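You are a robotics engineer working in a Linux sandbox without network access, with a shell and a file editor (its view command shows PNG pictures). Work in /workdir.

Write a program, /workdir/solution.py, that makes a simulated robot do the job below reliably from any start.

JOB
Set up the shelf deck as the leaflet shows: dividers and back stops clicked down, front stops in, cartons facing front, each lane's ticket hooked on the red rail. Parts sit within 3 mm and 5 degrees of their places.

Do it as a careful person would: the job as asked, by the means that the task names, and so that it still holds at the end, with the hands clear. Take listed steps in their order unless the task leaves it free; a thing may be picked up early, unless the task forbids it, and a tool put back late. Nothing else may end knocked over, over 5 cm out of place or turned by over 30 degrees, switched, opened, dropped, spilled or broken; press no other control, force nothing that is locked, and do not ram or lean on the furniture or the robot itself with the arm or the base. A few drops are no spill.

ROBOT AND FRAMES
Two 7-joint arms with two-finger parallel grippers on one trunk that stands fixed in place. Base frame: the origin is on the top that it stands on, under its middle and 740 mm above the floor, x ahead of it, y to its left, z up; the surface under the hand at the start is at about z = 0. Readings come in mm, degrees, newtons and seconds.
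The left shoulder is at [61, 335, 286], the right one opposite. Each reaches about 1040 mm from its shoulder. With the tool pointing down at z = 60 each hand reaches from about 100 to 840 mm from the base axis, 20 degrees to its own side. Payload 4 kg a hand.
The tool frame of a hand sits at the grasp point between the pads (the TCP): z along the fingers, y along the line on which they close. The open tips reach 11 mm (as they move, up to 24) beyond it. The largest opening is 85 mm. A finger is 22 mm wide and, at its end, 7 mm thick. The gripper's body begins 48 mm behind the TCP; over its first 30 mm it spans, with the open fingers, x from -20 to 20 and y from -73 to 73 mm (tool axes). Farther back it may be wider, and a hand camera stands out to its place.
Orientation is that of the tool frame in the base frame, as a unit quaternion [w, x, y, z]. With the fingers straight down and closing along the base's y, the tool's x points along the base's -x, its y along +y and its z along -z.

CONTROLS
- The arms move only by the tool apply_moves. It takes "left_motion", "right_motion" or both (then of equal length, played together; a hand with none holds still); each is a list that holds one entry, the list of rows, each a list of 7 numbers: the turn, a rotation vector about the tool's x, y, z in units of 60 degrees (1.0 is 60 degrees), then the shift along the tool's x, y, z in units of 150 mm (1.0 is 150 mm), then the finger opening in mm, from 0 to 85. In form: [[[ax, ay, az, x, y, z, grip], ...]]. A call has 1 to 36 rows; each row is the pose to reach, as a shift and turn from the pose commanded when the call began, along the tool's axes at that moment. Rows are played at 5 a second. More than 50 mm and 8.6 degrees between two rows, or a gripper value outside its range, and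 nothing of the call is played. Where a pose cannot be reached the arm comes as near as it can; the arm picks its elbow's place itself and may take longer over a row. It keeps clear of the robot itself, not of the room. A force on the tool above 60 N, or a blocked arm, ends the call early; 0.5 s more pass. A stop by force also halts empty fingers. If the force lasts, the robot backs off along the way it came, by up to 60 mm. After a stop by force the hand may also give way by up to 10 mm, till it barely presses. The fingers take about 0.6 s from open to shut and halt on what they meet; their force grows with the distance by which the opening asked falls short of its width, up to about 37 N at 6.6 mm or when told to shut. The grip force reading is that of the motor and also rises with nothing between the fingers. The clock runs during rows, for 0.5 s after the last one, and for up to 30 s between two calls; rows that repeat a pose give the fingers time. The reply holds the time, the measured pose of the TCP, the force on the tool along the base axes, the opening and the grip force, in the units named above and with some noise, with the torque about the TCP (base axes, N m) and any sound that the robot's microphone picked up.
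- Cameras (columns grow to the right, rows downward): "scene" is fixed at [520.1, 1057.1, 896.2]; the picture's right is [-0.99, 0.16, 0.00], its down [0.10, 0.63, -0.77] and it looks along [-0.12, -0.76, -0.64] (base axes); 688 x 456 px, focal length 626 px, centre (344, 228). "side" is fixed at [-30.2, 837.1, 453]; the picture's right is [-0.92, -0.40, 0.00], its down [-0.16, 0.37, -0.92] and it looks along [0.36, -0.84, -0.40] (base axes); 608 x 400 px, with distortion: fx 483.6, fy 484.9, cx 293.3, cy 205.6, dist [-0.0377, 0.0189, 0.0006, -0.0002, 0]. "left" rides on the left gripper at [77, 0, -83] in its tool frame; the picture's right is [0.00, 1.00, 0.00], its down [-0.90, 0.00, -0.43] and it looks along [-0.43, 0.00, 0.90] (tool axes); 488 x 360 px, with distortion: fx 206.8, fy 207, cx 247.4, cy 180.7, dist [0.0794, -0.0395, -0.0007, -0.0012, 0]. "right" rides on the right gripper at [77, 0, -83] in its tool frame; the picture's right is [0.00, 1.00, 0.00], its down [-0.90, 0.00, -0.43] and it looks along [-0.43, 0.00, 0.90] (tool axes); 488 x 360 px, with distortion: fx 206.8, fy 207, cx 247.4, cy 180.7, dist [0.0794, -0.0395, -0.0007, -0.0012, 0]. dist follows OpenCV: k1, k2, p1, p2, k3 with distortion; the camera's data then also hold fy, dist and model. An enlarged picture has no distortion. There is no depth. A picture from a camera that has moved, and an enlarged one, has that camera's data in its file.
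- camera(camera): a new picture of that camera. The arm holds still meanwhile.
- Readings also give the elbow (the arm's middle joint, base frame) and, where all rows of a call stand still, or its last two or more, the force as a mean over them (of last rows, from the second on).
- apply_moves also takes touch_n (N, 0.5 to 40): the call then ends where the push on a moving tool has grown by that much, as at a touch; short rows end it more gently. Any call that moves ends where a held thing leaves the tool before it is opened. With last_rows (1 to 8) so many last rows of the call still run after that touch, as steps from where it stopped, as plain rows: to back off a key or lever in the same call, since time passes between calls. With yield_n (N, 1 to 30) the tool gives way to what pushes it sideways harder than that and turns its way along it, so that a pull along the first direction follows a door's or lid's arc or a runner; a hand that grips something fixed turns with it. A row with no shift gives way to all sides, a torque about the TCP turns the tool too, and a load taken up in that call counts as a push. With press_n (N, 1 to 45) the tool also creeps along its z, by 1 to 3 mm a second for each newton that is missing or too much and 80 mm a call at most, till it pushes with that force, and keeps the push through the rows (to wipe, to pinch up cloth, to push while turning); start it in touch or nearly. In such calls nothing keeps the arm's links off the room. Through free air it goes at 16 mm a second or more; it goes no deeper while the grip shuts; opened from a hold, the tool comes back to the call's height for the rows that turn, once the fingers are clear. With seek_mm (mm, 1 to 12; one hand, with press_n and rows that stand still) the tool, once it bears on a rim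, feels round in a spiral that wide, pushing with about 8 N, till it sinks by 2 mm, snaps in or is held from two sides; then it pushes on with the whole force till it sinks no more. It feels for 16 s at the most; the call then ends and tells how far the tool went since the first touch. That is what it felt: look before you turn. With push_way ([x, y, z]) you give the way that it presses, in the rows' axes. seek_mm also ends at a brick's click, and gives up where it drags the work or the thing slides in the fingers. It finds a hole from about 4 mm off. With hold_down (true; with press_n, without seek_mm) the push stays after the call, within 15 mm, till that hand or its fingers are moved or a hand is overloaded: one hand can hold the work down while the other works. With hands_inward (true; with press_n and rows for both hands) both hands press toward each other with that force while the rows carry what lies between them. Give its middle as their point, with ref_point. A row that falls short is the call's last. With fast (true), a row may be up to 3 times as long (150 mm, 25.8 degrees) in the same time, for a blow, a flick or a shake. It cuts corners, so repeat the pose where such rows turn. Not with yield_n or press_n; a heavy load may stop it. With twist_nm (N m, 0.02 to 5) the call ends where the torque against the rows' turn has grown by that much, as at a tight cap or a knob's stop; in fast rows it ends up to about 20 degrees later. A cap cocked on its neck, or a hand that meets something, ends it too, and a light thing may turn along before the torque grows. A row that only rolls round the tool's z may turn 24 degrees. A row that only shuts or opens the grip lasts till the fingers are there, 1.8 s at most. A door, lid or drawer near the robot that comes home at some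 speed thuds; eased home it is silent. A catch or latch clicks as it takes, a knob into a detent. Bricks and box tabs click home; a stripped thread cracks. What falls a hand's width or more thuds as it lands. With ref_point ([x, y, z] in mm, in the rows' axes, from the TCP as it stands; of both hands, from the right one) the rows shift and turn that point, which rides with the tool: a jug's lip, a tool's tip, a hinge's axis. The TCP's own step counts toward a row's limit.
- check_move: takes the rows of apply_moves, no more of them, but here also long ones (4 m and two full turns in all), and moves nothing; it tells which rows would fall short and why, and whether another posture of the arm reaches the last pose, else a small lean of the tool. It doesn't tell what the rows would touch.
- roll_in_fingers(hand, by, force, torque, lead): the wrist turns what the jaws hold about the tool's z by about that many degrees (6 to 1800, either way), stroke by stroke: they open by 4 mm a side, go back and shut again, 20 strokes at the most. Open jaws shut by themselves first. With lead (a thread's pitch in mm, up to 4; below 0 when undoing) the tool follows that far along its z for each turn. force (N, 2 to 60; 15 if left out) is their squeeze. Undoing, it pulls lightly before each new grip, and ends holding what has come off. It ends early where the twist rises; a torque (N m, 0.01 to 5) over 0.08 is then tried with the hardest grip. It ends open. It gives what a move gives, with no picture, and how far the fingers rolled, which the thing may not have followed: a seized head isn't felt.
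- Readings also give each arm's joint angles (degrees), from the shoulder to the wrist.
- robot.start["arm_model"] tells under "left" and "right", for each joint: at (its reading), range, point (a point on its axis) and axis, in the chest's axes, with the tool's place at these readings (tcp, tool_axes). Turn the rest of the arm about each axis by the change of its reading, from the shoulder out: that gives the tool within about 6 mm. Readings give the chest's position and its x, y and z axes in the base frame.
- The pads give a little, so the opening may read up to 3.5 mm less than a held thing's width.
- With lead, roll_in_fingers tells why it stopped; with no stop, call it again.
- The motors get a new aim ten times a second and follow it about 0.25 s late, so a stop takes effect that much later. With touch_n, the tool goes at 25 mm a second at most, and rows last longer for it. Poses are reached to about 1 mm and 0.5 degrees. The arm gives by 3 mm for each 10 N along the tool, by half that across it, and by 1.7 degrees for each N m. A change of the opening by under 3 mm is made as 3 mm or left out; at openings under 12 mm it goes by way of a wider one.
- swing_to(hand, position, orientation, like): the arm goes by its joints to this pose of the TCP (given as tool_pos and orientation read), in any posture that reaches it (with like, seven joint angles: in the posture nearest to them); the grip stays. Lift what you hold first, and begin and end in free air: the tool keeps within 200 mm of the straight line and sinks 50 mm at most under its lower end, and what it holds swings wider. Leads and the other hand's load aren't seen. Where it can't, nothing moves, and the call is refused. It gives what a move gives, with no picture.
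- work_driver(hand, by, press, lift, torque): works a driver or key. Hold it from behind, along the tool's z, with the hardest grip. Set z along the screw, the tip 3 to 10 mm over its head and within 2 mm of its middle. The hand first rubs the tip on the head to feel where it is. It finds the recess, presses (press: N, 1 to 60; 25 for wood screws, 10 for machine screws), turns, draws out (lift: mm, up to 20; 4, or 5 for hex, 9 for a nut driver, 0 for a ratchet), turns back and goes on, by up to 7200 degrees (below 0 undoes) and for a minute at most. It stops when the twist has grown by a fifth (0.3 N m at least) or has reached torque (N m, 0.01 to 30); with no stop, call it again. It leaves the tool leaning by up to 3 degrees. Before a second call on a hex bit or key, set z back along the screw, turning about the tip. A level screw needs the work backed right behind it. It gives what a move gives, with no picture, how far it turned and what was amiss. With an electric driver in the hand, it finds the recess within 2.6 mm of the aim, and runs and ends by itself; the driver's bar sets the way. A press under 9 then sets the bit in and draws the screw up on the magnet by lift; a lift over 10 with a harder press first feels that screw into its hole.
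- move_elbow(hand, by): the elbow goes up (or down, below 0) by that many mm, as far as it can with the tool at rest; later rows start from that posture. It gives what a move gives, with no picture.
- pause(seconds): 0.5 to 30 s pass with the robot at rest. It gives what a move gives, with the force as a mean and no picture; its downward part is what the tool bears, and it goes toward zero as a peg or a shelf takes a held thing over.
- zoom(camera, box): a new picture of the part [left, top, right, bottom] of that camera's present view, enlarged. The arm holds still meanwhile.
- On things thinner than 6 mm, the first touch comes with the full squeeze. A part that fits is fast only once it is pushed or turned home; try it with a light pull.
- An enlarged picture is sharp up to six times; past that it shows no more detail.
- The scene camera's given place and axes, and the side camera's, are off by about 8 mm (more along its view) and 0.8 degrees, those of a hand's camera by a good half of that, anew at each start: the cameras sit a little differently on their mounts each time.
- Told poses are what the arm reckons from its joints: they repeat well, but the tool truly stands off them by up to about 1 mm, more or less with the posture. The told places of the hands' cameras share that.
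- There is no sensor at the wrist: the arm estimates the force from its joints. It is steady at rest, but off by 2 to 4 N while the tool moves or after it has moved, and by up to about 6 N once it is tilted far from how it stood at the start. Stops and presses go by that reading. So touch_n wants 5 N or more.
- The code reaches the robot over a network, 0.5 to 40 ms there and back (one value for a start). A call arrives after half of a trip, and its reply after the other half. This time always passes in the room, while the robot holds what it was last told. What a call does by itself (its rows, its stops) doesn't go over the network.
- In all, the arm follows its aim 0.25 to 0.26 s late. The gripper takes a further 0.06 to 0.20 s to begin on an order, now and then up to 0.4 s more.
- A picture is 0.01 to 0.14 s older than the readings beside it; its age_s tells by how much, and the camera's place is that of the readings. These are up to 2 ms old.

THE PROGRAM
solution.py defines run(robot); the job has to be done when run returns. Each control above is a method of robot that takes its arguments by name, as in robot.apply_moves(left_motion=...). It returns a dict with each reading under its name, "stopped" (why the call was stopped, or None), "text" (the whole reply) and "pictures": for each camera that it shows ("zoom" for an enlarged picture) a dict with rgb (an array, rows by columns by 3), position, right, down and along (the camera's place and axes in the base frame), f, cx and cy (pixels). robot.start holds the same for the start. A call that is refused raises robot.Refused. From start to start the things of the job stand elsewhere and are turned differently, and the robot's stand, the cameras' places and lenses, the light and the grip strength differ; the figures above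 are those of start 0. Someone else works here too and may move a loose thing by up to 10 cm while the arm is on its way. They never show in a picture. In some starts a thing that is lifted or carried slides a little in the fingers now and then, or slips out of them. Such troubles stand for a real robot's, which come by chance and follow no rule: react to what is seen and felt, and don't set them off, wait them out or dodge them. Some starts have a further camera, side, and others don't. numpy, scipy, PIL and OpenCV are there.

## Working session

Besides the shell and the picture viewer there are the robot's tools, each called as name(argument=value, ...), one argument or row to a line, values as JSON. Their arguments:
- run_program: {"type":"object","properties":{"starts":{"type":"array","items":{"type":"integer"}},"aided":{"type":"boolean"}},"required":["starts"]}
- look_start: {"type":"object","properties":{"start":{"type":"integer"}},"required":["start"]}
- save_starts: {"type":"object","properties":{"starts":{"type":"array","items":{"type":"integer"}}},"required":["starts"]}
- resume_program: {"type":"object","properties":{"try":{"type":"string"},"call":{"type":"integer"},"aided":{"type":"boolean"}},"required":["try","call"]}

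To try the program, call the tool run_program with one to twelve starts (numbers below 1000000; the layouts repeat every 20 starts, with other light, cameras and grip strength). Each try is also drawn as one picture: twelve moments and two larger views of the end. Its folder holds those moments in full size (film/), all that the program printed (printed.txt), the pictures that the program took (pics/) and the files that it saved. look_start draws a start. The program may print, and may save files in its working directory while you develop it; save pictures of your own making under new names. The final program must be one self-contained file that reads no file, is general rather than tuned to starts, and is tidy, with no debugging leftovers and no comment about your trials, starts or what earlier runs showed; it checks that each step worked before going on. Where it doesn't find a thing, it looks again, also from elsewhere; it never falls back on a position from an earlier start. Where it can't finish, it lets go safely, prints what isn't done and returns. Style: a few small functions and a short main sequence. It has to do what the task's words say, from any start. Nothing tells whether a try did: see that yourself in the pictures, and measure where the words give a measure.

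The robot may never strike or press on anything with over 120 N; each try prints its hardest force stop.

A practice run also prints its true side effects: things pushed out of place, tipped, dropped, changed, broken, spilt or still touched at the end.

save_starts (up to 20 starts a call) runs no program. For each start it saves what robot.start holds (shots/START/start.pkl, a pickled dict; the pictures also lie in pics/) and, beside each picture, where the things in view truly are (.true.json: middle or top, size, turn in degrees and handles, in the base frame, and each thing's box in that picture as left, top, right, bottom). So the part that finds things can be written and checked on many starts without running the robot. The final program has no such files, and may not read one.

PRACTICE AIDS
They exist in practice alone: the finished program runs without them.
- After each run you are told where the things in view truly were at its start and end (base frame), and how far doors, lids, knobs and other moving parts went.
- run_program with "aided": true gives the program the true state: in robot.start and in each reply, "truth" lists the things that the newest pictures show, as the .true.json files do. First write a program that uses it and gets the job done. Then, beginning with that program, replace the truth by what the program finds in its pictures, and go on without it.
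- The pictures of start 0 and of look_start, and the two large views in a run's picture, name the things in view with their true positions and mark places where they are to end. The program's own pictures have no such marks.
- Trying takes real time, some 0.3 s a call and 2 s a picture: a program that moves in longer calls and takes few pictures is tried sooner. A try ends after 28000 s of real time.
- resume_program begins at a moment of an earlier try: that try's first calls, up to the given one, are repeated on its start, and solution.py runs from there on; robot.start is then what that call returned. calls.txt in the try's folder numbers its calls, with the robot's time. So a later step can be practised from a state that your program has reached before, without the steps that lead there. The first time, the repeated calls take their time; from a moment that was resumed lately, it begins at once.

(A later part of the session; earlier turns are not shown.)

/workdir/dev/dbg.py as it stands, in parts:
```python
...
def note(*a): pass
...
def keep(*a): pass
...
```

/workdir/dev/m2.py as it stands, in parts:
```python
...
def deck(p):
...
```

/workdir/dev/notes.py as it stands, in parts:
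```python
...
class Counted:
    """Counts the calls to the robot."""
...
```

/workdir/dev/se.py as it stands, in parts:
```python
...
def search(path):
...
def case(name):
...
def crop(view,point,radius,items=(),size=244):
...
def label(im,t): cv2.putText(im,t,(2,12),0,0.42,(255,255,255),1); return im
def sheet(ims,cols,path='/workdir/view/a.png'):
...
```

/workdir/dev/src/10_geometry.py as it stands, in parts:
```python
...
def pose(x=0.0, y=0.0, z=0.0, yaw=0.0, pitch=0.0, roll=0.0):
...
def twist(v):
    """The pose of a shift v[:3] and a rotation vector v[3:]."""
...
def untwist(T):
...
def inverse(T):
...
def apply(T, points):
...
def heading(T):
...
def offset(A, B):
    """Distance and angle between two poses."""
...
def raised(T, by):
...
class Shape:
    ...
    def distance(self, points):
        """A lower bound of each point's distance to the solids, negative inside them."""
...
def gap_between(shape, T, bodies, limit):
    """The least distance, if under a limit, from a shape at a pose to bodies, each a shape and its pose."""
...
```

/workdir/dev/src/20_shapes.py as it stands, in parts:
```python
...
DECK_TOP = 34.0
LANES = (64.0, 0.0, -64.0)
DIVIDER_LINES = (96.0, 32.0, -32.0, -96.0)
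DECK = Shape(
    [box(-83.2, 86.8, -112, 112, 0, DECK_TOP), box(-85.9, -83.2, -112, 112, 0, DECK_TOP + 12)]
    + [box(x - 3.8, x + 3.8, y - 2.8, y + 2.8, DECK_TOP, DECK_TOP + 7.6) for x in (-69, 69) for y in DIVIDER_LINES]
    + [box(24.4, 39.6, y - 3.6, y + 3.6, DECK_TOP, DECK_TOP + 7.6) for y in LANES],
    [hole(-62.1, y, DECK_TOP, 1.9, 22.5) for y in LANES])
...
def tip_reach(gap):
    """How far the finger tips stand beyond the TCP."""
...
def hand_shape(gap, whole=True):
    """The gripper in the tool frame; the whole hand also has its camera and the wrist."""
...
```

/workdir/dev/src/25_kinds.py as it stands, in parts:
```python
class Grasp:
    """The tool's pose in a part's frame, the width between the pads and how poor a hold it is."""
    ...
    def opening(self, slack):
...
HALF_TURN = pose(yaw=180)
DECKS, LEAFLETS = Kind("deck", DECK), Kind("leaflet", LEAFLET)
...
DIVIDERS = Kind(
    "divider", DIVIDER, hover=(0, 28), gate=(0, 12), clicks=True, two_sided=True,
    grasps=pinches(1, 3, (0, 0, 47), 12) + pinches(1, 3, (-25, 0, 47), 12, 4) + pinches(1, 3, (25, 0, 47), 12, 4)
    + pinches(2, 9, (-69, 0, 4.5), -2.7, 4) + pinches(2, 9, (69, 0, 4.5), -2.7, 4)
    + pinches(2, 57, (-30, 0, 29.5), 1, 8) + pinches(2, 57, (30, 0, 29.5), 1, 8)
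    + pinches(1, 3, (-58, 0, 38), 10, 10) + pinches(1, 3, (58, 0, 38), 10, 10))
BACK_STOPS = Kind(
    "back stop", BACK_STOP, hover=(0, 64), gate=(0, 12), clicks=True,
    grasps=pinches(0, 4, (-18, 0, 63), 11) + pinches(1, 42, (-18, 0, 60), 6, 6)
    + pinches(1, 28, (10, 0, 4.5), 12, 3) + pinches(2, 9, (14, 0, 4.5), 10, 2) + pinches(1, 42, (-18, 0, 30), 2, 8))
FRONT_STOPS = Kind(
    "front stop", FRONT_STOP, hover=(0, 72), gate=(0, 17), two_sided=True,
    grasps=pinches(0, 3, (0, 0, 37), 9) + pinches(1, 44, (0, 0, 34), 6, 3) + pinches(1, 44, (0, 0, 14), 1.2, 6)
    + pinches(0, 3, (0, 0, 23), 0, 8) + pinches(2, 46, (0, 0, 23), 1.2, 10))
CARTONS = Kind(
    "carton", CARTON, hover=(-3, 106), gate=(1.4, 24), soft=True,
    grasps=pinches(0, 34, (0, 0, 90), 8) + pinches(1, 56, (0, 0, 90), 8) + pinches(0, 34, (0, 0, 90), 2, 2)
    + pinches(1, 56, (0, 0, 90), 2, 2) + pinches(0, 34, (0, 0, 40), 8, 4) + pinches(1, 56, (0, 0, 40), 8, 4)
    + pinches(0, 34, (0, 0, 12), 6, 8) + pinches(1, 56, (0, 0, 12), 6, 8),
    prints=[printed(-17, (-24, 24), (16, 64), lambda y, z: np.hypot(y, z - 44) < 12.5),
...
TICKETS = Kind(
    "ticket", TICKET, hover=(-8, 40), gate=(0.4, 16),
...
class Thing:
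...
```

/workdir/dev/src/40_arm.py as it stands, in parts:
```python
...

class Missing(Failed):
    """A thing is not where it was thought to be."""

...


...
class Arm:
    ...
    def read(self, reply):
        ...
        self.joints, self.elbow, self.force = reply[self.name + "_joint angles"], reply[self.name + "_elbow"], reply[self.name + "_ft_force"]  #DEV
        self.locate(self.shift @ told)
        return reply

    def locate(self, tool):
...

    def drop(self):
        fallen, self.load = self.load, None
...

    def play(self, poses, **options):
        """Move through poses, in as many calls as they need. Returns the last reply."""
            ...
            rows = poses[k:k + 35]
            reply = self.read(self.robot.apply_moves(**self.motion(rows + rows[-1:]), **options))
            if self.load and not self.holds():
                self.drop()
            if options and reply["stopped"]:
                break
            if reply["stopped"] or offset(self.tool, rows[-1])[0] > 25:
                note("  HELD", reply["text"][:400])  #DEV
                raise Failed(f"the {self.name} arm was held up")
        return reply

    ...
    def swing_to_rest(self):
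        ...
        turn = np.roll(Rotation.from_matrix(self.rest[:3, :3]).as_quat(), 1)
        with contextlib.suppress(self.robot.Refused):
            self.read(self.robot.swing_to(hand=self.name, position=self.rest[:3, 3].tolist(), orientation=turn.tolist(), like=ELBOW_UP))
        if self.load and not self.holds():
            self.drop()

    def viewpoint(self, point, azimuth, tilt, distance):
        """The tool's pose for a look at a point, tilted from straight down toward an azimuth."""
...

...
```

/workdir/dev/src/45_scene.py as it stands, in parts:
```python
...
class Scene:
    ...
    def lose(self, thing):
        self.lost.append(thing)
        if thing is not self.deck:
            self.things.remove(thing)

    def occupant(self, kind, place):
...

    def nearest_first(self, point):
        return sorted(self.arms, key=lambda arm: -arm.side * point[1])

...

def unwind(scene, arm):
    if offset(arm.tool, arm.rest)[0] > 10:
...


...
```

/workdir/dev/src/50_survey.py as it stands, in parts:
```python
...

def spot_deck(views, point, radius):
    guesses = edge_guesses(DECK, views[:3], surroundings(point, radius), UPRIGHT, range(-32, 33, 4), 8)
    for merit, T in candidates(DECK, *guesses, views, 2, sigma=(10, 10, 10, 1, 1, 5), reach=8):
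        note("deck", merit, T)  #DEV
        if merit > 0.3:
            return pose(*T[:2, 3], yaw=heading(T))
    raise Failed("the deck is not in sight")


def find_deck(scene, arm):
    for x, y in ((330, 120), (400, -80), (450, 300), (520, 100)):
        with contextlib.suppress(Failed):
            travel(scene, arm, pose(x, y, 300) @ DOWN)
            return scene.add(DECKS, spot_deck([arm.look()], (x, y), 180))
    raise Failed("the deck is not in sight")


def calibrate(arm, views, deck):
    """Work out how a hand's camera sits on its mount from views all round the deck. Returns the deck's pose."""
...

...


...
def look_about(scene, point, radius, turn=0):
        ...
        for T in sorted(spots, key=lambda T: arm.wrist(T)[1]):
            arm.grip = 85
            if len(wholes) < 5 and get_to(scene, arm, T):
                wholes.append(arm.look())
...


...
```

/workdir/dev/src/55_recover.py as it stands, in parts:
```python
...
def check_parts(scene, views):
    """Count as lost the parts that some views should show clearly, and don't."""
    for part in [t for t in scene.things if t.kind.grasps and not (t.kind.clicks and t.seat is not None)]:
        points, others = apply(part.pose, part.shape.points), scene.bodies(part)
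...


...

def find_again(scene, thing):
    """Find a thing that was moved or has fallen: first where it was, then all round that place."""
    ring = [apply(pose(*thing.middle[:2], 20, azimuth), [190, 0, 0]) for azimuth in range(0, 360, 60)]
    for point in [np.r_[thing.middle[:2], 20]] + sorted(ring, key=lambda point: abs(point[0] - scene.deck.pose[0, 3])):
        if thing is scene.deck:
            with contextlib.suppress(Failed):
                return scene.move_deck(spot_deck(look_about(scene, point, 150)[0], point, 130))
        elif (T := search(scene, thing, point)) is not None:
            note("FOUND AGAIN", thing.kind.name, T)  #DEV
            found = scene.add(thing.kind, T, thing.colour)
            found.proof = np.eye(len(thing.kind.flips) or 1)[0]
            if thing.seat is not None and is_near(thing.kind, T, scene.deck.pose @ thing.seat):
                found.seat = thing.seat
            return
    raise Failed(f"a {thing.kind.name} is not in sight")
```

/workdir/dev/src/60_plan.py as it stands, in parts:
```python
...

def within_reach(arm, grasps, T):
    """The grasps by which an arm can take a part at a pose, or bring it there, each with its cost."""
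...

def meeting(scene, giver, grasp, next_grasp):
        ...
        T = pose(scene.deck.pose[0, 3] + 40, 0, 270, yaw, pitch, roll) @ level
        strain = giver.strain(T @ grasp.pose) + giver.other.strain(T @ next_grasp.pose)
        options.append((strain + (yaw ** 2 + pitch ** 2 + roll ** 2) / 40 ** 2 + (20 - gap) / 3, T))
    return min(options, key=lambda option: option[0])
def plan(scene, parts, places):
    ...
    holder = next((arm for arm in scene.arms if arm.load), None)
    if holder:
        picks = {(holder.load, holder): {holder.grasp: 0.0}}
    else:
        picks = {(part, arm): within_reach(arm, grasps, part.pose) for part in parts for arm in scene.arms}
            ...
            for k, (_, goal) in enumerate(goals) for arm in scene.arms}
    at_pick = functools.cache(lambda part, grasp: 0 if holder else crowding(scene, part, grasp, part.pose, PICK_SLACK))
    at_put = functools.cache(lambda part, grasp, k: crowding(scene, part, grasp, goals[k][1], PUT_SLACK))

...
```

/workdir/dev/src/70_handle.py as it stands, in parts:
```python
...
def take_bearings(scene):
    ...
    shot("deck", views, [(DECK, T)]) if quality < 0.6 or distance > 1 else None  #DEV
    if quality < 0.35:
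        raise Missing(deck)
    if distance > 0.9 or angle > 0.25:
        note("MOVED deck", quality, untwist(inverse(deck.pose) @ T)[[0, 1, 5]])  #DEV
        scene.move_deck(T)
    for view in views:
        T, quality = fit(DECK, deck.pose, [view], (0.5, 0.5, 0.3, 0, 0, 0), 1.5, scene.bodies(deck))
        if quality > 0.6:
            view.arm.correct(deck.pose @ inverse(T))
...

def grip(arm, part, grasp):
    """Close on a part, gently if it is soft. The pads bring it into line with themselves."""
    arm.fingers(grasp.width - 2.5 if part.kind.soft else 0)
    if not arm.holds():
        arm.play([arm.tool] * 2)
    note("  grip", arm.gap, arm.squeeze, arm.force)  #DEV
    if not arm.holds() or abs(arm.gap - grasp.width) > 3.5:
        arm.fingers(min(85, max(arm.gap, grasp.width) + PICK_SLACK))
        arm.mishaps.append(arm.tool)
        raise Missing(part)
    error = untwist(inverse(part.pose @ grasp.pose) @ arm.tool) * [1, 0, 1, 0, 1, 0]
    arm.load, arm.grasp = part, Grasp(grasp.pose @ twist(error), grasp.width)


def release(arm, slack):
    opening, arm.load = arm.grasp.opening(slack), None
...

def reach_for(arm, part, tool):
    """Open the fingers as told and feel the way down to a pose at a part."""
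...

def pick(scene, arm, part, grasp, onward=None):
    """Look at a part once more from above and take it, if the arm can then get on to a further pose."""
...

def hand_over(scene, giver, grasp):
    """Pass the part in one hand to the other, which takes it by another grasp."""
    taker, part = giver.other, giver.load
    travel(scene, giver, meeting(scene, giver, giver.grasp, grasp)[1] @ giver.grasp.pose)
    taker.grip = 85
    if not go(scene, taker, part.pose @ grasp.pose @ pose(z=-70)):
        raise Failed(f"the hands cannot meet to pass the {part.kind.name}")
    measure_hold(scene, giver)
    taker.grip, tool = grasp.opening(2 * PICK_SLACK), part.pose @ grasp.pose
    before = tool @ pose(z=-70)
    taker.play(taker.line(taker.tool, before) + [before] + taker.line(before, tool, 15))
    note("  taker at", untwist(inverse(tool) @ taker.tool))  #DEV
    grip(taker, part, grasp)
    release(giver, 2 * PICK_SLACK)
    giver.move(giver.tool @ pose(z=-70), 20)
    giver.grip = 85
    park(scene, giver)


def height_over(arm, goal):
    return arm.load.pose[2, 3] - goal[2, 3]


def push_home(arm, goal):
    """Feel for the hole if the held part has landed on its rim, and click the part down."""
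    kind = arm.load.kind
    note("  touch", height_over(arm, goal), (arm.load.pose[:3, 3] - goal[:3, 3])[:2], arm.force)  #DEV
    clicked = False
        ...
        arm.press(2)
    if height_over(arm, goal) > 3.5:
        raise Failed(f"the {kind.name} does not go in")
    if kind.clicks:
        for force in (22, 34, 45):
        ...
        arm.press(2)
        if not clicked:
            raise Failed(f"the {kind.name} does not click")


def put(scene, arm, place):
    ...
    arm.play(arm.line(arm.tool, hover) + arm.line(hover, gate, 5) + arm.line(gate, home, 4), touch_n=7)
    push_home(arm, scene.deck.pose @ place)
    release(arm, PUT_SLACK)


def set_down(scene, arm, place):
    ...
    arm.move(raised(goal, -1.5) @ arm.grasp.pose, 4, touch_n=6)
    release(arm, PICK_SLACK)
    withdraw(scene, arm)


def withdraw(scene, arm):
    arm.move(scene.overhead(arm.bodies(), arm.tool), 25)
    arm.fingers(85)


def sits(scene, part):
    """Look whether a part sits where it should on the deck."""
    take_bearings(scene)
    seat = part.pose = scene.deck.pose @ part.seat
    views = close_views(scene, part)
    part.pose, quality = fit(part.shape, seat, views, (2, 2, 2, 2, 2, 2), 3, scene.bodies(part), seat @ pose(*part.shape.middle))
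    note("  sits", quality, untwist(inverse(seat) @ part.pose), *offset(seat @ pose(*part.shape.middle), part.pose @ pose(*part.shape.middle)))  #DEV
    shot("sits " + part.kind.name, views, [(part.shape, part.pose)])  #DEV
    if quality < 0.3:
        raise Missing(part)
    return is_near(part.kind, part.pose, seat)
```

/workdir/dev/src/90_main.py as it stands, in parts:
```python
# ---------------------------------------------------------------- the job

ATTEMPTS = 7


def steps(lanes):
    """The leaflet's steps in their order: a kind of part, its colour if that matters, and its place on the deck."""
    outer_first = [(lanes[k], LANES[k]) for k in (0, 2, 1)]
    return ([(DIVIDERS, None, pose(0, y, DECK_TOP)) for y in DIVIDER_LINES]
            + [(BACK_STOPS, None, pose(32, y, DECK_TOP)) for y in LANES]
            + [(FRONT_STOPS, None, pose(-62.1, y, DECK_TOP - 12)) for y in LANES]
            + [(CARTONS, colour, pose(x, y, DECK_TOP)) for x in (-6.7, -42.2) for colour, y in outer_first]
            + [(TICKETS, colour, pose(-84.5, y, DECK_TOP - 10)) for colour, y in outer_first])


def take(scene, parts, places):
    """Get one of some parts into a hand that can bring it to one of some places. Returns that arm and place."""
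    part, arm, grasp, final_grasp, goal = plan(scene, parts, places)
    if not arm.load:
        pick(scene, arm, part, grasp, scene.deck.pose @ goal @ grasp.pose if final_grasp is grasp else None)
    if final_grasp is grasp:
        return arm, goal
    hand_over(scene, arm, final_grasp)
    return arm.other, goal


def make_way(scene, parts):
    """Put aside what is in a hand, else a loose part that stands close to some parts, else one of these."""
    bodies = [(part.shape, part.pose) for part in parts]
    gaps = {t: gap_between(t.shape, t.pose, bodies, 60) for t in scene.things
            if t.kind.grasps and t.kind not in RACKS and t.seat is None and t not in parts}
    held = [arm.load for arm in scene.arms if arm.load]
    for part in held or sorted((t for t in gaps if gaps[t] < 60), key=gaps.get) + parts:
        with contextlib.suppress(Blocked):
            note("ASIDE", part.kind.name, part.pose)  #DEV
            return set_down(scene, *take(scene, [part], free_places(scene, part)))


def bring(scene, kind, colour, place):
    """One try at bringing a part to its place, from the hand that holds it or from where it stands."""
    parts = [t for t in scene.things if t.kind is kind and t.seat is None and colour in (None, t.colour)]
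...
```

```bash
cd /workdir; cat dev/dbg.py | head -20; cat > dev/t28.py <<'EOF'
"""t28.py RUN PART NPARTS: wide search on all stashed cases"""
from se import *
import dbg
run,k,n=sys.argv[1],int(sys.argv[2]),int(sys.argv[3])
fs=sorted(glob.glob(f'/workdir/runs/{run}_start*/search*.pkl'),key=lambda f:tuple(map(int,re.findall(r'\d+',f))))
out={}
for f in fs[k::n]:
    sc,t,views=search(f); name='%s/%s'%tuple(re.findall(r'\d+',f)[1:]); 
    if t.kind is DECKS or len(views)<4: continue
    log=[]; dbg.note=lambda *a: log.append(a)
    w,z=views[::2],views[1::2]; t0=time.time()
    try:
        follow_rack(sc,t,w); check_parts(sc,z); t1=time.time()
        res=likely_poses(sc,t,[t.pose],np.r_[t.middle[:2],20],130,w,z)
    except Exception as e:
        import traceback; traceback.print_exc(); continue
    out[name]=dict(kind=t.kind.name,res=res,lost=[(l.kind.name,l.middle) for l in sc.lost],checks=[(a[1],a[2],a[3]) for a in log if a[0]=='   check'],rack=[a for a in log if 'rack' in a[0]],time=(t1-t0,time.time()-t1))
    pickle.dump(out,open(f'/workdir/view/wide_{k}.pkl','wb'))
EOF
export OMP_NUM_THREADS=1 OPENBLAS_NUM_THREADS=1; (timeout 560 python3 dev/t28.py 017 0 2 > /tmp/o0 2>&1 & timeout 560 python3 dev/t28.py 017 1 2 > /tmp/o1 2>&1; wait); tail -n 5 /tmp/o0 /tmp/o1; python3 -c "
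import pickle,numpy as np
d={**pickle.load(open('view/wide_0.pkl','rb')),**pickle.load(open('view/wide_1.pkl','rb'))}
print(len(d),np.mean([v['time'] for v in d.values()],0))"
```

```text
"""Offline helpers: load the program's parts and its pictures."""
import glob, json, os, sys, time, pickle
os.environ['OMP_NUM_THREADS'] = '1'; os.environ['OPENBLAS_NUM_THREADS'] = '1'
for f in sorted(glob.glob('/workdir/dev/src/*.py')):
    exec(compile(open(f).read(), f, 'exec'))
def note(*a): pass
def shot(*a): pass
def keep(*a): pass
def stash(*a): pass
from tools import load
from types import SimpleNamespace as NS
np.set_printoptions(precision=2, suppress=True, linewidth=170)
TOOL_CAM = np.eye(4); TOOL_CAM[:3, :3] = Rotation.from_matrix(np.c_[[0, 1, 0], [-0.9022, 0, -0.4313], [-0.4313, 0, 0.9022]]).as_matrix(); TOOL_CAM[:3, 3] = [76.6, 0, -83.5]
class FakeArm:
    def __init__(s, mount=None, gap=85): s.mount = np.eye(4) if mount is None else mount; s.gap = gap; s.shift = np.eye(4); s.tool = np.eye(4); s.other = NS(gap=85, tool=pose(-2000, 0, -2000))
def vload(path, arm):
    p = load(path); T = np.eye(4); T[:3, :3] = Rotation.from_matrix(np.c_[p['right'], p['down'], p['along']]).as_matrix(); T[:3, 3] = p['position']
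    arm.tool = T @ inverse(TOOL_CAM)
    return View(p, arm)
def overlay(view, items, hand=False, gamma=0.7, up=1):
==> /tmp/o0 <==

==> /tmp/o1 <==
62 [ 0.86423749 16.49771168]
```

```bash
cd /workdir; ls dev/src; cat > dev/t29.py <<'EOF'
"""t29.py RUN FROM TO: sheet of the wide searches' best results"""
from se import *
d={}
for f in glob.glob('/workdir/view/wide_*.pkl'): d.update(pickle.load(open(f,'rb')))
names=sorted(d,key=lambda n:tuple(map(int,n.split('/'))))
if not sys.argv[2].isdigit() or '/' in sys.argv[2]: names=sys.argv[2:]
else: names=names[int(sys.argv[2]):int(sys.argv[3])]
ims=[]
for name in names:
    r=d[name]; sc,t,views=search(case(sys.argv[1]+'/'+name)); merit,T=r['res'][0]; m=apply(T,t.shape.middle)
    v=best_views(t.shape,T,views,1)[0]
    ims.append(label(crop(v,m,np.linalg.norm(t.shape.half)+22,[(t.shape,T)],190),'%s %.2f %.2f'%(name,merit,r['res'][1][0] if len(r['res'])>1 else 0)))
    if r['lost'] or r['rack']: print(name,'lost',[(n,p.round()) for n,p in r['lost']],r['rack'])
sheet(ims,8)
q=np.array([c[2] for r in d.values() for c in r['checks']]); print(len(d),len(q),np.sort(q)[:20].round(2),np.percentile(q,[25,50]))
EOF
python3 dev/t29.py 017 0 32
```

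```text
10_geometry.py
20_shapes.py
25_kinds.py
30_vision.py
35_search.py
40_arm.py
45_scene.py
50_survey.py
55_recover.py
60_plan.py
70_handle.py
90_main.py
5/129 lost [('divider', array([272., 306.,  29.]))] []
5/328 lost [('divider', array([312., 311.,   7.]))] []
5/356 lost [('divider', array([312., 311.,   7.]))] []
5/434 lost [('divider', array([312., 311.,   7.]))] []
5/512 lost [('divider', array([198., 313.,   7.]))] []
62 119 [0.06 0.13 0.16 0.16 0.2  0.23 0.25 0.27 0.27 0.27 0.33 0.33 0.34 0.34 0.38 0.4  0.4  0.43 0.44 0.45] [0.64 0.82]
```

View /workdir/view/a.png

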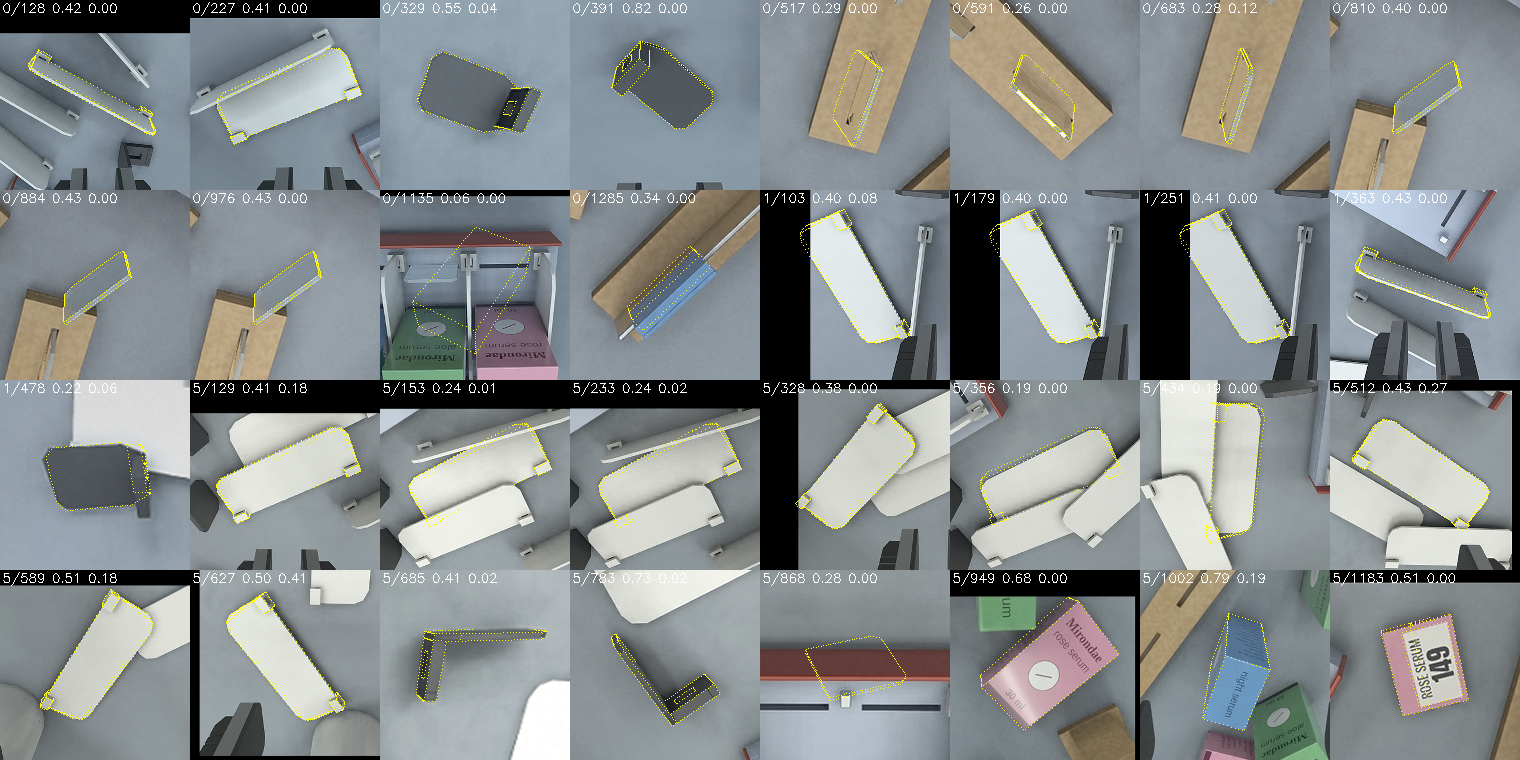

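```bash
cd /workdir; python3 dev/t29.py 017 32 64; sed -i 's/^out={}$/out=pickle.load(open(f"\/workdir\/view\/wide_{k}.pkl","rb")) if len(sys.argv)>4 else {}/; s/    if t.kind is DECKS or len(views)<4: continue/    if t.kind is DECKS or len(views)<4 or name in out: continue/' dev/t28.py; (nohup python3 dev/t28.py 017 0 2 more > /tmp/o0 2>&1 &) ; (nohup python3 dev/t28.py 017 1 2 more > /tmp/o1 2>&1 &)
```

```text
5/1330 lost [('front stop', array([289.,   3.,  35.]))] []
6/202 lost [('divider', array([339., 363.,  29.]))] []
6/318 lost [('divider', array([281., 343.,   5.]))] []
6/392 lost [('divider', array([281., 343.,   5.]))] []
6/488 lost [('divider', array([281., 343.,   5.]))] []
62 119 [0.06 0.13 0.16 0.16 0.2  0.23 0.25 0.27 0.27 0.27 0.33 0.33 0.34 0.34 0.38 0.4  0.4  0.43 0.44 0.45] [0.64 0.82]
```

View /workdir/view/a.png

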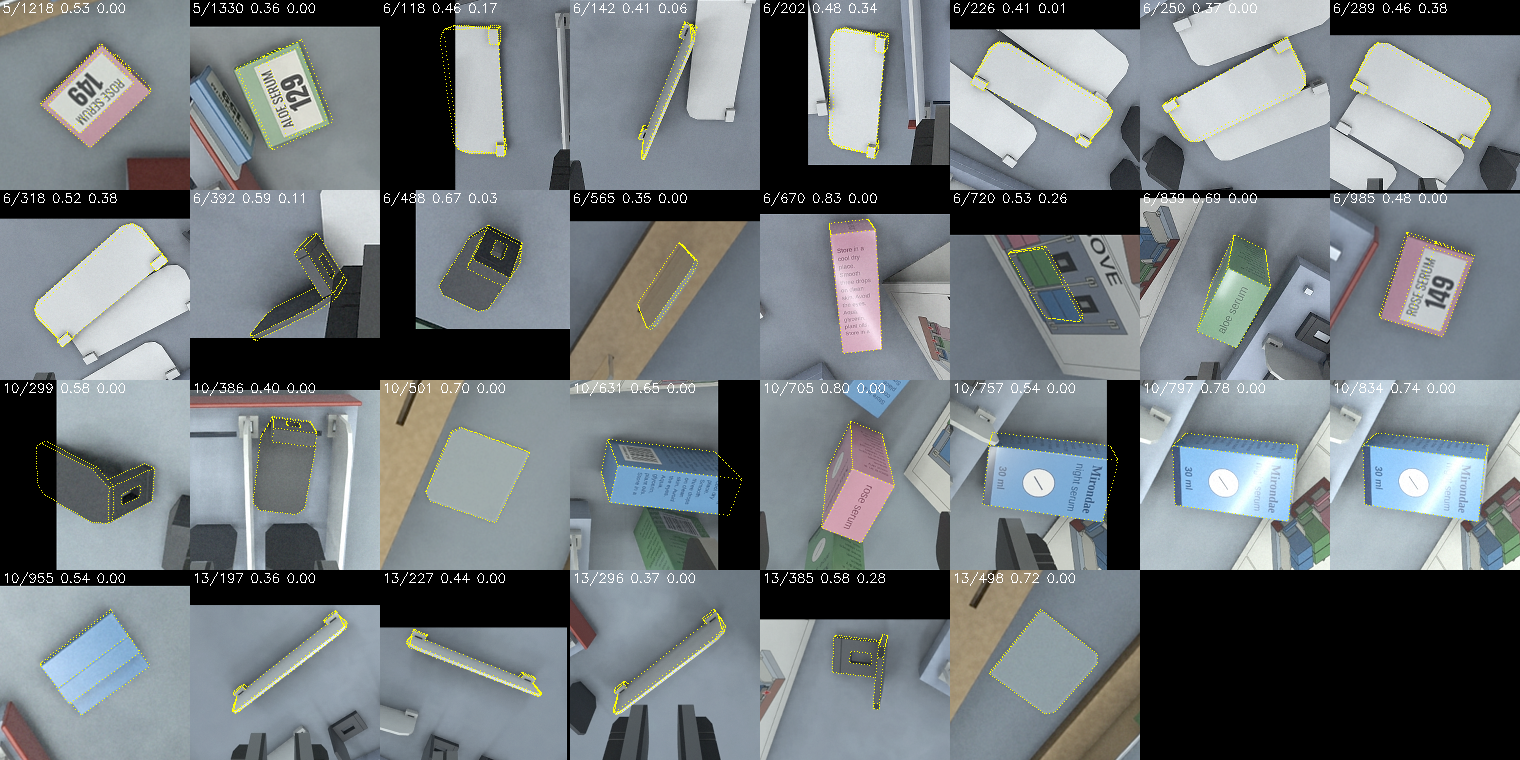

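```bash
cd /workdir/dev; cat > /tmp/e4.py <<'EOF'
import sys; sys.path.insert(0,'/workdir/dev')
from sub import *
sub('55_recover.py','''if t.kind.grasps and not (t.kind.clicks and t.seat is not None)]:''','''if t.kind.grasps and (t.seat is None or t.kind.prints)]:''')
block('55_recover.py','def find_again',None,'''def find_again(scene, thing):
    """Find a thing that was moved or has fallen: first where it was, then all round that place."""
    ring = [apply(pose(*thing.middle[:2], 20, azimuth), [190, 0, 0]) for azimuth in range(0, 360, 60)]
    for point in [np.r_[thing.middle[:2], 20]] + sorted(ring, key=lambda point: abs(point[0] - scene.deck.pose[0, 3])):
        if thing is scene.deck:
            if (T := spot_deck(look_about(scene, point, 150)[0], point, 130)) is not None:
                return scene.move_deck(T)
        elif (T := search(scene, thing, point)) is not None:
            note("FOUND AGAIN", thing.kind.name, T)  #DEV
            if thing.seat is not None and not is_near(thing.kind, T, scene.deck.pose @ thing.seat):
                thing.seat = None
            thing.pose, thing.proof = T, np.eye(len(thing.kind.flips) or 1)[0]
            return scene.things.append(thing)
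    raise Failed(f"a {thing.kind.name} is not in sight")
''')
block('50_survey.py','def spot_deck','def calibrate','''def spot_deck(views, point, radius):
    """The deck's pose near a point, or None."""
    if views:
        guesses = edge_guesses(DECK, views[:3], surroundings(point, radius), UPRIGHT, range(-32, 33, 4), 8)
        for merit, T in candidates(DECK, *guesses, views, 2, sigma=(10, 10, 10, 1, 1, 5), reach=8):
            note("deck", merit, T)  #DEV
            if merit > 0.3:
                return pose(*T[:2, 3], yaw=heading(T))


def find_deck(scene, arm):
    for x, y in ((330, 120), (400, -80), (450, 300), (520, 100)):
        if get_to(scene, arm, pose(x, y, 300) @ DOWN) and (T := spot_deck([arm.look()], (x, y), 180)) is not None:
            return scene.add(DECKS, T)
    raise Failed("the deck is not in sight")


''')
sub('50_survey.py','''        with contextlib.suppress(Failed):
            travel(scene, arm, arm.viewpoint(panels.mean(0), heading(leaflet.pose) + turn, 45, 380))
''','''        if get_to(scene, arm, arm.viewpoint(panels.mean(0), heading(leaflet.pose) + turn, 45, 380)):
''')
# both arms are read from every reply
block('40_arm.py','''        with contextlib.suppress(self.robot.Refused):
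            self.read(self.robot.swing_to''','    def viewpoint','''        with contextlib.suppress(self.robot.Refused):
            self.follow(self.robot.swing_to(hand=self.name, position=self.rest[:3, 3].tolist(), orientation=turn.tolist(), like=ELBOW_UP))

''')
block('40_arm.py','    def drop(self):','    def play(self','''    def follow(self, reply):
        """Take in the readings of both arms, and notice if a hand has lost its load."""
        for arm in (self.other, self):
            arm.read(reply)
        for arm in (self.other, self):
            if arm.load and not arm.holds():
                fallen, self.load, self.other.load = arm.load, None, None
                note("  SLIPPED", arm.tool, arm.gap, arm.squeeze)  #DEV
                raise Missing(fallen)
        return reply

''')
sub('40_arm.py','''            reply = self.read(self.robot.apply_moves(**self.motion(rows + rows[-1:]), **options))
            if self.load and not self.holds():
                self.drop()
''','''            reply = self.follow(self.robot.apply_moves(**self.motion(rows + rows[-1:]), **options))
''')
sub('40_arm.py','''        self.locate(self.shift @ told)
        return reply
''','''        self.locate(self.shift @ told)
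''')
sub('40_arm.py','''                note("  HELD", reply["text"][:400])  #DEV
''','''                note("  HELD", reply["text"][:400])  #DEV
                self.mishaps.append(poses[-1])
''')
sub('60_plan.py','''        strain = giver.strain(T @ grasp.pose) + giver.other.strain(T @ next_grasp.pose)
''','''        strain = sum(arm.strain(U) + arm.risk(U) for arm, U in ((giver, T @ grasp.pose), (giver.other, T @ next_grasp.pose)))
''')
sub('60_plan.py','''    at_pick = functools.cache(lambda part, grasp: 0 if holder else crowding(scene, part, grasp, part.pose, PICK_SLACK))
''','''    burden = {part: 15 * is_buried(scene, part) for part in parts}
    at_pick = functools.cache(lambda part, grasp: 0 if holder else burden[part] + crowding(scene, part, grasp, part.pose, PICK_SLACK))
''')
sub('60_plan.py','''def within_reach(''','''def is_buried(scene, part):
    others = [(t.shape, t.pose) for t in scene.loose_parts() if t is not part]
    return any(gap_between(part.shape, raised(part.pose, by), others, 1) <= 0 for by in range(4, 60, 4))


def within_reach(''')
sub('45_scene.py','''    def nearest_first(''','''    def loose_parts(self):
        return [thing for thing in self.things if thing.kind.grasps and thing.seat is None]

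    def nearest_first(''')
block('70_handle.py','def grip(arm','def release','''def grip(arm, part, grasp):
    """Close on a part, gently if it is soft, and tell whether it is held. The pads bring it into line with themselves."""
    arm.fingers(grasp.width - 2.5 if part.kind.soft else 0)
    if not arm.holds():
        arm.play([arm.tool] * 2)
    note("  grip", arm.gap, arm.squeeze, arm.force)  #DEV
    if not arm.holds() or abs(arm.gap - grasp.width) > 3.5:
        arm.fingers(min(85, max(arm.gap, grasp.width) + PICK_SLACK))
        return False
    error = untwist(inverse(part.pose @ grasp.pose) @ arm.tool) * [1, 0, 1, 0, 1, 0]
    arm.load, arm.grasp = part, Grasp(grasp.pose @ twist(error), grasp.width)
    return True


''')
block('70_handle.py','def reach_for','def pick(','''def reach_for(arm, tool):
    """Feel the way down to a pose at a part, and tell whether nothing was in the way."""
    arm.play([raised(backed(tool), (arm.tool - backed(tool))[2, 3])] * 2)
    arm.play(arm.line(arm.tool, backed(tool), 10) + arm.line(backed(tool), tool, 5), touch_n=12)
    note("  at", untwist(inverse(tool) @ arm.tool), arm.force)  #DEV
    return offset(arm.tool, tool)[0] < 3


''')
sub('70_handle.py','''    if quality < 0.35:
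        raise Missing(part)
    part.pose = part.origin = T
    arm.grip = grasp.opening(PICK_SLACK)
    reach_for(arm, part, T @ grasp.pose)
    grip(arm, part, grasp)
    arm.play(arm.line(arm.tool, raised(arm.tool, 24), 8))
''','''    if quality > 0.35:
        part.pose = part.origin = T
        arm.grip = grasp.opening(PICK_SLACK)
        if reach_for(arm, T @ grasp.pose) and grip(arm, part, grasp):
            return arm.play(arm.line(arm.tool, raised(arm.tool, 24), 8))
        arm.move(backed(arm.tool), 10)
        withdraw(scene, arm)
    arm.mishaps.append(tool)
    raise Missing(part)
''')
block('70_handle.py','def hand_over','def height_over','''def hand_over(scene, giver, grasp):
    """Pass the part in one hand to the other, which takes it by another grasp."""
    taker, part, back = giver.other, giver.load, pose(z=-70)
    cost, T = meeting(scene, giver, giver.grasp, grasp)
    if cost == np.inf:
        raise Failed(f"the hands cannot meet to pass the {part.kind.name}")
    park(scene, taker)
    travel(scene, giver, T @ giver.grasp.pose)
    taker.grip = 85
    if go(scene, taker, part.pose @ grasp.pose @ back):
        measure_hold(scene, giver)
        taker.grip, tool = grasp.opening(2 * PICK_SLACK), part.pose @ grasp.pose
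        taker.play(taker.line(taker.tool, tool @ back) + [tool @ back])
        taker.move(tool, 5, touch_n=12)
        note("  taker at", untwist(inverse(tool) @ taker.tool))  #DEV
        if offset(taker.tool, tool)[0] < 3 and grip(taker, part, grasp):
            release(giver, 2 * PICK_SLACK)
    idle = taker if giver.load else giver
    idle.move(idle.tool @ back, 20)
    idle.grip = 85
    park(scene, idle)
    if giver.load:
        taker.mishaps.append(T @ grasp.pose)
        raise Failed(f"the hands cannot meet to pass the {part.kind.name}")


''')
sub('70_handle.py','''    if height_over(arm, goal) > 3.5:
        raise Failed(f"the {kind.name} does not go in")
''','''    if height_over(arm, goal) > 3.5:
        return False
''')
sub('70_handle.py','''        if not clicked:
            raise Failed(f"the {kind.name} does not click")
''','''    return clicked or not kind.clicks
''')
sub('70_handle.py','''"""Feel for the hole if the held part has landed on its rim, and click the part down."""''','''"""Feel for the hole if the held part has landed on its rim, click the part down, and tell whether it is home."""''')
sub('70_handle.py','''    push_home(arm, scene.deck.pose @ place)
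    release(arm, PUT_SLACK)
''','''    if not push_home(arm, scene.deck.pose @ place):
        arm.mishaps.append(home)
        raise Failed(f"the {kind.name} does not go in")
    release(arm, PUT_SLACK)
''')
sub('70_handle.py','''    release(arm, PICK_SLACK)
    withdraw(scene, arm)
''','''    release(arm, PICK_SLACK)
    withdraw(scene, arm)
    scene.lose(part)


def drag(scene, arm, part, start, shift):
    """Slide a low part along the top with the shut finger tips pressed on it."""
    arm.grip = 0
    travel(scene, arm, raised(start, 30))
    make_room(scene, arm, [start, shift @ start])
    arm.move(raised(start, -8), 4, touch_n=6)
    arm.move(shift @ arm.tool, 4, press_n=7, push_way=(-arm.tool[2, :3]).tolist())
    withdraw(scene, arm)
    part.pose = shift @ part.pose
    scene.lose(part)
''')
open('/workdir/dev/src/60_plan.py','a').write('''

def plan_drag(scene, part):
    """An arm, a pose of its shut fingers on a part, and a shift along the top that gives the part more room."""
    others, hand = scene.bodies(part) + scene.posts, hand_shape(0)
    line = part.middle + np.outer(np.arange(0, 60, 0.5), [0, 0, 1])
    top = line[np.flatnonzero(np.r_[True, part.shape.distance(apply(inverse(part.pose), line[1:])) < 0])[-1]]
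    options = []
    for way in range(0, 360, 20):
        shifts = [pose(*apply(pose(yaw=way), [length, 0, 0])) for length in (0, 15, 30, 45)]
        gaps = [gap_between(part.shape, shift @ part.pose, others, 50) for shift in shifts[1:]]
        for arm, lean, turn in itertools.product(scene.arms, (0, 25), range(0, 360, 45)) if gaps[0] > 0 and gaps[-1] > 15 else ():
            T = pose(*top, yaw=way, pitch=lean) @ pose(z=tip_reach(0), yaw=turn) @ DOWN
            cost = arm.strain(T) + arm.risk(T) + lean / 10 - gaps[-1] / 5
            options.append((cost, (arm, T, shifts)))
    best = cheapest(options, lambda option: np.inf if min(gap_between(hand, U @ option[1], others, 3) for U in option[2]) < 3 else 0)[1]
    if not best:
        raise Blocked(f"there is no way to get at the {part.kind.name}")
    note("DRAG", part.kind.name, best[0].name, best[1] @ DOWN, best[2][-1][:2, 3])  #DEV
    return best[0], part, best[1], best[2][-1]
''')
open('/workdir/dev/src/90_main.py','w').write('''# ---------------------------------------------------------------- the job

ATTEMPTS = 14
Step = collections.namedtuple("Step", "kind colour place")


def steps(lanes):
    """The leaflet's steps in their order: a kind of part, its colour if that matters, and its place on the deck."""
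    outer_first = [(lanes[k], LANES[k]) for k in (0, 2, 1)]
    return ([Step(DIVIDERS, None, pose(0, y, DECK_TOP)) for y in DIVIDER_LINES]
            + [Step(BACK_STOPS, None, pose(32, y, DECK_TOP)) for y in LANES]
            + [Step(FRONT_STOPS, None, pose(-62.1, y, DECK_TOP - 12)) for y in LANES]
            + [Step(CARTONS, colour, pose(x, y, DECK_TOP)) for x in (-6.7, -42.2) for colour, y in outer_first]
            + [Step(TICKETS, colour, pose(-84.5, y, DECK_TOP - 10)) for colour, y in outer_first])


def still_open(scene, job):
    return [step for step in job if not scene.occupant(step.kind, step.place)]


def take(scene, parts, places):
    """Get one of some parts into a hand that can bring it to one of some places. Returns that arm and place."""
    part, arm, grasp, final_grasp, goal = plan(scene, parts, places)
    if not arm.load:
        pick(scene, arm, part, grasp, scene.deck.pose @ goal @ grasp.pose if final_grasp is grasp else None)
    if final_grasp is grasp:
        return arm, goal
    hand_over(scene, arm, final_grasp)
    return arm.other, goal


def make_way(scene, parts):
    """Put aside what is in a hand, else a loose part that stands close to some parts; else shift one of these."""
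    bodies = [(part.shape, part.pose) for part in parts]
    gaps = {t: gap_between(t.shape, t.pose, bodies, 60) for t in scene.loose_parts() if t.kind not in RACKS and t not in parts}
    held = [arm.load for arm in scene.arms if arm.load]
    for part in held or sorted((t for t in gaps if gaps[t] < 60), key=gaps.get) + parts:
        with contextlib.suppress(Blocked):
            note("ASIDE", part.kind.name, part.pose)  #DEV
            return set_down(scene, *take(scene, [part], free_places(scene, part)))
    for part in [part for part in parts if not held and not part.kind.soft]:
        with contextlib.suppress(Blocked):
            return drag(scene, *plan_drag(scene, part))
    for arm in scene.arms:
        arm.mishaps.clear()


def bring(scene, kind, colour, place):
    """One try at bringing a part to its place. One that has fallen onto the deck is taken first."""
    parts = [t for t in scene.loose_parts() if t.kind is kind and colour in (None, t.colour)]
    parts = [t for t in parts if DECK.distance(apply(inverse(scene.deck.pose), t.middle * [1, 1, 0.05])) < 0] or parts
    places = [(0, place)] + kind.two_sided * [(0, place @ HALF_TURN)] + kind.soft * [(6, raised(place, 14))]
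    try:
        arm, goal = take(scene, parts, places)
    except Blocked:
        make_way(scene, parts)
        raise
    part = arm.load
    put(scene, arm, goal)
    part.seat = raised(goal, place[2, 3] - goal[2, 3])
    withdraw(scene, arm)
    if not sits(scene, part):
        part.seat = None
        raise Missing(part)
    for arm in scene.arms:
        arm.mishaps.clear()


def work_through(scene, job):
    """Do the steps in their order. Where something goes wrong, find what is lost and go on from there."""
    troubles = collections.Counter()
    while scene.lost or still_open(scene, job):
        try:
            if scene.lost:
                find_again(scene, scene.lost[0])
                scene.lost.pop(0)
            else:
                keep(scene)  #DEV
                bring(scene, *still_open(scene, job)[0])
        except (Failed, scene.robot.Refused) as trouble:
            note("TROUBLE", trouble)  #DEV
            if isinstance(trouble, Missing):
                scene.lose(trouble.thing)
            troubles[len(still_open(scene, job))] += 5 if isinstance(trouble, Unseen) else 1
            if max(troubles.values()) >= ATTEMPTS:
                raise Failed(str(trouble)) from trouble


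def clear_away(scene, arm):
    """Put down what a hand still holds, and take the hand away from the work."""
    with contextlib.suppress(Failed, scene.robot.Refused):
        if arm.load:
            make_way(scene, [arm.load])
    with contextlib.suppress(Failed, scene.robot.Refused):
        if arm.load:
            arm.move(raised(arm.tool, -arm.load.corners[:, 2].min()), 5, touch_n=6)
            release(arm, PICK_SLACK)
        park(scene, arm)


def run(robot):
    robot = Counted(robot)  #DEV
    scene, job = Scene(robot), []
    try:
        job = steps(survey(scene))
        scene.lanes = [job[k].colour for k in (10, 12, 11)]  #DEV
        work_through(scene, job)
        check_parts(scene, look_about(scene, scene.deck.pose[:3, 3] + [-50, 0, 80], 130)[1])
        work_through(scene, job)
    except (Failed, robot.Refused) as trouble:
        note("FAILED", trouble)  #DEV
        left = [" ".join(filter(None, (step.colour, step.kind.name))) for step in still_open(scene, job)]
        print(f"Stopped, as {trouble}. Not done:", ", ".join(left) or "the whole job")
    for arm in sorted(scene.arms, key=lambda arm: not arm.load):
        clear_away(scene, arm)
''')
sub('40_arm.py','''class Missing(Failed):''','''class Unseen(Failed):
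    """A thing is nowhere to be seen."""


class Missing(Failed):''')
sub('55_recover.py','raise Failed(f"a {thing.kind.name} is not in sight")','raise Unseen(f"a {thing.kind.name} is not in sight")')
sub('45_scene.py','''        self.lost.append(thing)
        if thing is not self.deck:
            self.things.remove(thing)
''','''        self.lost.append(thing)
        self.things = [t for t in self.things if t is not thing or t is self.deck]
''')
EOF
python3 /tmp/e4.py; cat > drops.py <<'EOF'
# practice only: lets parts fall on purpose, to try out the recovery
_RNG = None
_DROP = {"armed": False, "p": 0.3, "seen": set()}
_pick, _play = pick, Arm.play


def pick(scene, arm, part, grasp, onward=None):
    global _RNG
    _pick(scene, arm, part, grasp, onward)
    _RNG = _RNG or np.random.default_rng(int(abs(scene.deck.pose[0, 3]) * 1e4))
    _DROP["armed"] = part not in _DROP["seen"] and _RNG.random() < _DROP["p"]
    _DROP["seen"].add(part)


def _dropping(self, poses, **options):
    if self.load and _DROP["armed"] and len(poses) > 4:
        _DROP["armed"] = False
        k = int(_RNG.integers(2, 7) if _RNG.random() < 0.6 else _RNG.integers(2, max(3, 0.8 * len(poses))))
        rows = poses[:k + 2][:35]
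        motion = self.motion(rows)
        self.grip = max(13, self.grasp.width + 6)
        for row in motion[self.name + "_motion"][0][k - 1:]:
            row[6] = float(self.grip)
        self.read(self.robot.apply_moves(**motion))
        fallen, self.load = self.load, None
        note("DROPPED", fallen.kind.name, fallen.pose)
        raise Missing(fallen)
    return _play(self, poses, **options)


Arm.play = _dropping
EOF
cd ..; sh dev/build.sh dev/drops.py; python3 dev/lint.py; cat /tmp/o0 /tmp/o1; pgrep -f t28 | wc -l; head -c 1500 runs/017_start13/calls.txt
```

```text
1900 lines
undefined: [] unused: []
unused members: [] ['lanes']
long lines: [544, 585, 851, 1083, 1435, 1816, 1818, 1857, 1858, 1864, 1865]
2
1 7.2 s swing_to
2 8.2 s apply_moves
3 14.9 s swing_to
4 15.0 s check_move
5 21.9 s apply_moves
6 21.9 s camera
7 22.7 s check_move
8 23.6 s apply_moves
9 23.7 s camera
10 23.7 s zoom
11 23.7 s check_move
12 27.1 s apply_moves
13 27.1 s camera
14 27.1 s zoom
15 27.1 s check_move
16 30.4 s apply_moves
17 30.5 s camera
18 30.5 s zoom
19 30.5 s check_move
20 33.9 s apply_moves
21 33.9 s camera
22 33.9 s zoom
23 33.9 s check_move
24 36.4 s apply_moves
25 36.5 s camera
26 36.5 s check_move
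27 41.4 s apply_moves
28 41.4 s camera
29 42.8 s check_move
30 46.9 s apply_moves
31 48.9 s swing_to
32 48.9 s check_move
33 52.0 s apply_moves
34 52.0 s camera
35 52.1 s check_move
36 54.6 s apply_moves
37 54.6 s camera
38 54.6 s zoom
39 54.6 s check_move
40 58.0 s apply_moves
41 58.0 s camera
42 58.0 s zoom
43 58.0 s check_move
44 59.5 s apply_moves
45 59.6 s camera
46 59.6 s check_move
47 62.3 s apply_moves
48 62.3 s camera
49 62.4 s check_move
50 64.7 s apply_moves
51 64.7 s camera
52 64.8 s zoom
53 64.8 s check_move
54 67.7 s apply_moves
55 67.7 s camera
56 67.8 s zoom
57 67.8 s check_move
58 69.7 s apply_moves
59 69.7 s camera
60 71.2 s check_move
61 71.2 s check_move
62 71.2 s check_move
63 72.3 s apply_moves
64 77.8 s swing_to
65 106.9 s check_move
66 114.2 s apply_moves
67 114.2 s zoom
68 114.3 s check_move
69 114.3 s check_move
70 114.4 s check_move
71 114.4 s check_move
72 116.5 s apply_moves
73 116.5 s zoom
74 116.6 s check_move
75 123.1 s apply_moves
76 123.2 s zoom
77 123.5 s check
```

```bash
cd /workdir/dev; cat > /tmp/e5.py <<'EOF'
import sys; sys.path.insert(0,'/workdir/dev')
from sub import *
sub('60_plan.py','''    if holder:
        picks = {(holder.load, holder): {holder.grasp: 0.0}}
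''','''    if holder:
        picks = {(holder.load, holder): {holder.grasp: 0.0}} if holder.load in parts else {}
''')
sub('90_main.py','''    if not sits(scene, part):
        part.seat = None
        raise Missing(part)
''','''    if not sits(scene, part):
        raise Missing(part)
''')
sub('70_handle.py','''    if quality < 0.3:
        raise Missing(part)
    return is_near(''','''    return quality > 0.3 and is_near(''')
block('70_handle.py','def withdraw(','def sits(','')
sub('45_scene.py','''def unwind(''','''def withdraw(scene, arm):
    """Lift an empty hand clear of the parts, and only then open it wide."""
    arm.move(scene.overhead(arm.bodies(), arm.tool), 25)
    arm.fingers(85)


def unwind(''')
sub('50_survey.py','''            arm.grip = 85
            if len(wholes)''','''            if len(wholes)''')
sub('55_recover.py','''    ring = [apply(''','''    for arm in scene.arms:
        if not arm.load and arm.grip < 85:
            withdraw(scene, arm)
    ring = [apply(''')
EOF
python3 /tmp/e5.py; cd ..; sed -n 30,50p dev/t13.py; sleep 400; pgrep -f t28 | wc -l
```

```text
        except Failed as e: print(e,end=' '); part=parts[0]
        part.pose=part.seat=seat; print('%.1fs'%(time.time()-t))
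0
```

```bash
cd /workdir; (python3 dev/t13.py 0 1 2 3 4 5 6 7 8 9 > /tmp/p0 2>&1 & python3 dev/t13.py 10 11 12 13 14 15 16 17 18 19 > /tmp/p1 2>&1; wait); cat /tmp/p0 /tmp/p1 | awk '/^==/{printf "\n%s: ",$2; next} /no way/{printf "BLOCKED(%s) ",$0; next} {for(i=1;i<=NF;i++) if($i=="total") t=$(i+1); h=($0~/HANDOVER/)?"H":""; printf "%d%s ",t,h}'; echo; python3 dev/t29.py 017 64 96
```

```text
0: 0 0 1 1 0 0 20H 1 1 1 0 0 0 3 1 12 5 4 11 11 11 11 11 11 11 11 11 11 11 11 11 11 
10: 0 0 1 1 0 0 20H 1 1 23 0 0 0 3 1 13 6 5 9 9 9 9 9 9 9 9 9 9 9 
15/705 lost [('carton', array([ 488., -178.,   50.]))] []
123 192 [0.06 0.13 0.16 0.16 0.2  0.23 0.25 0.26 0.27 0.27 0.27 0.3  0.31 0.33 0.33 0.34 0.34 0.38 0.4  0.4 ] [0.68 0.79]
```

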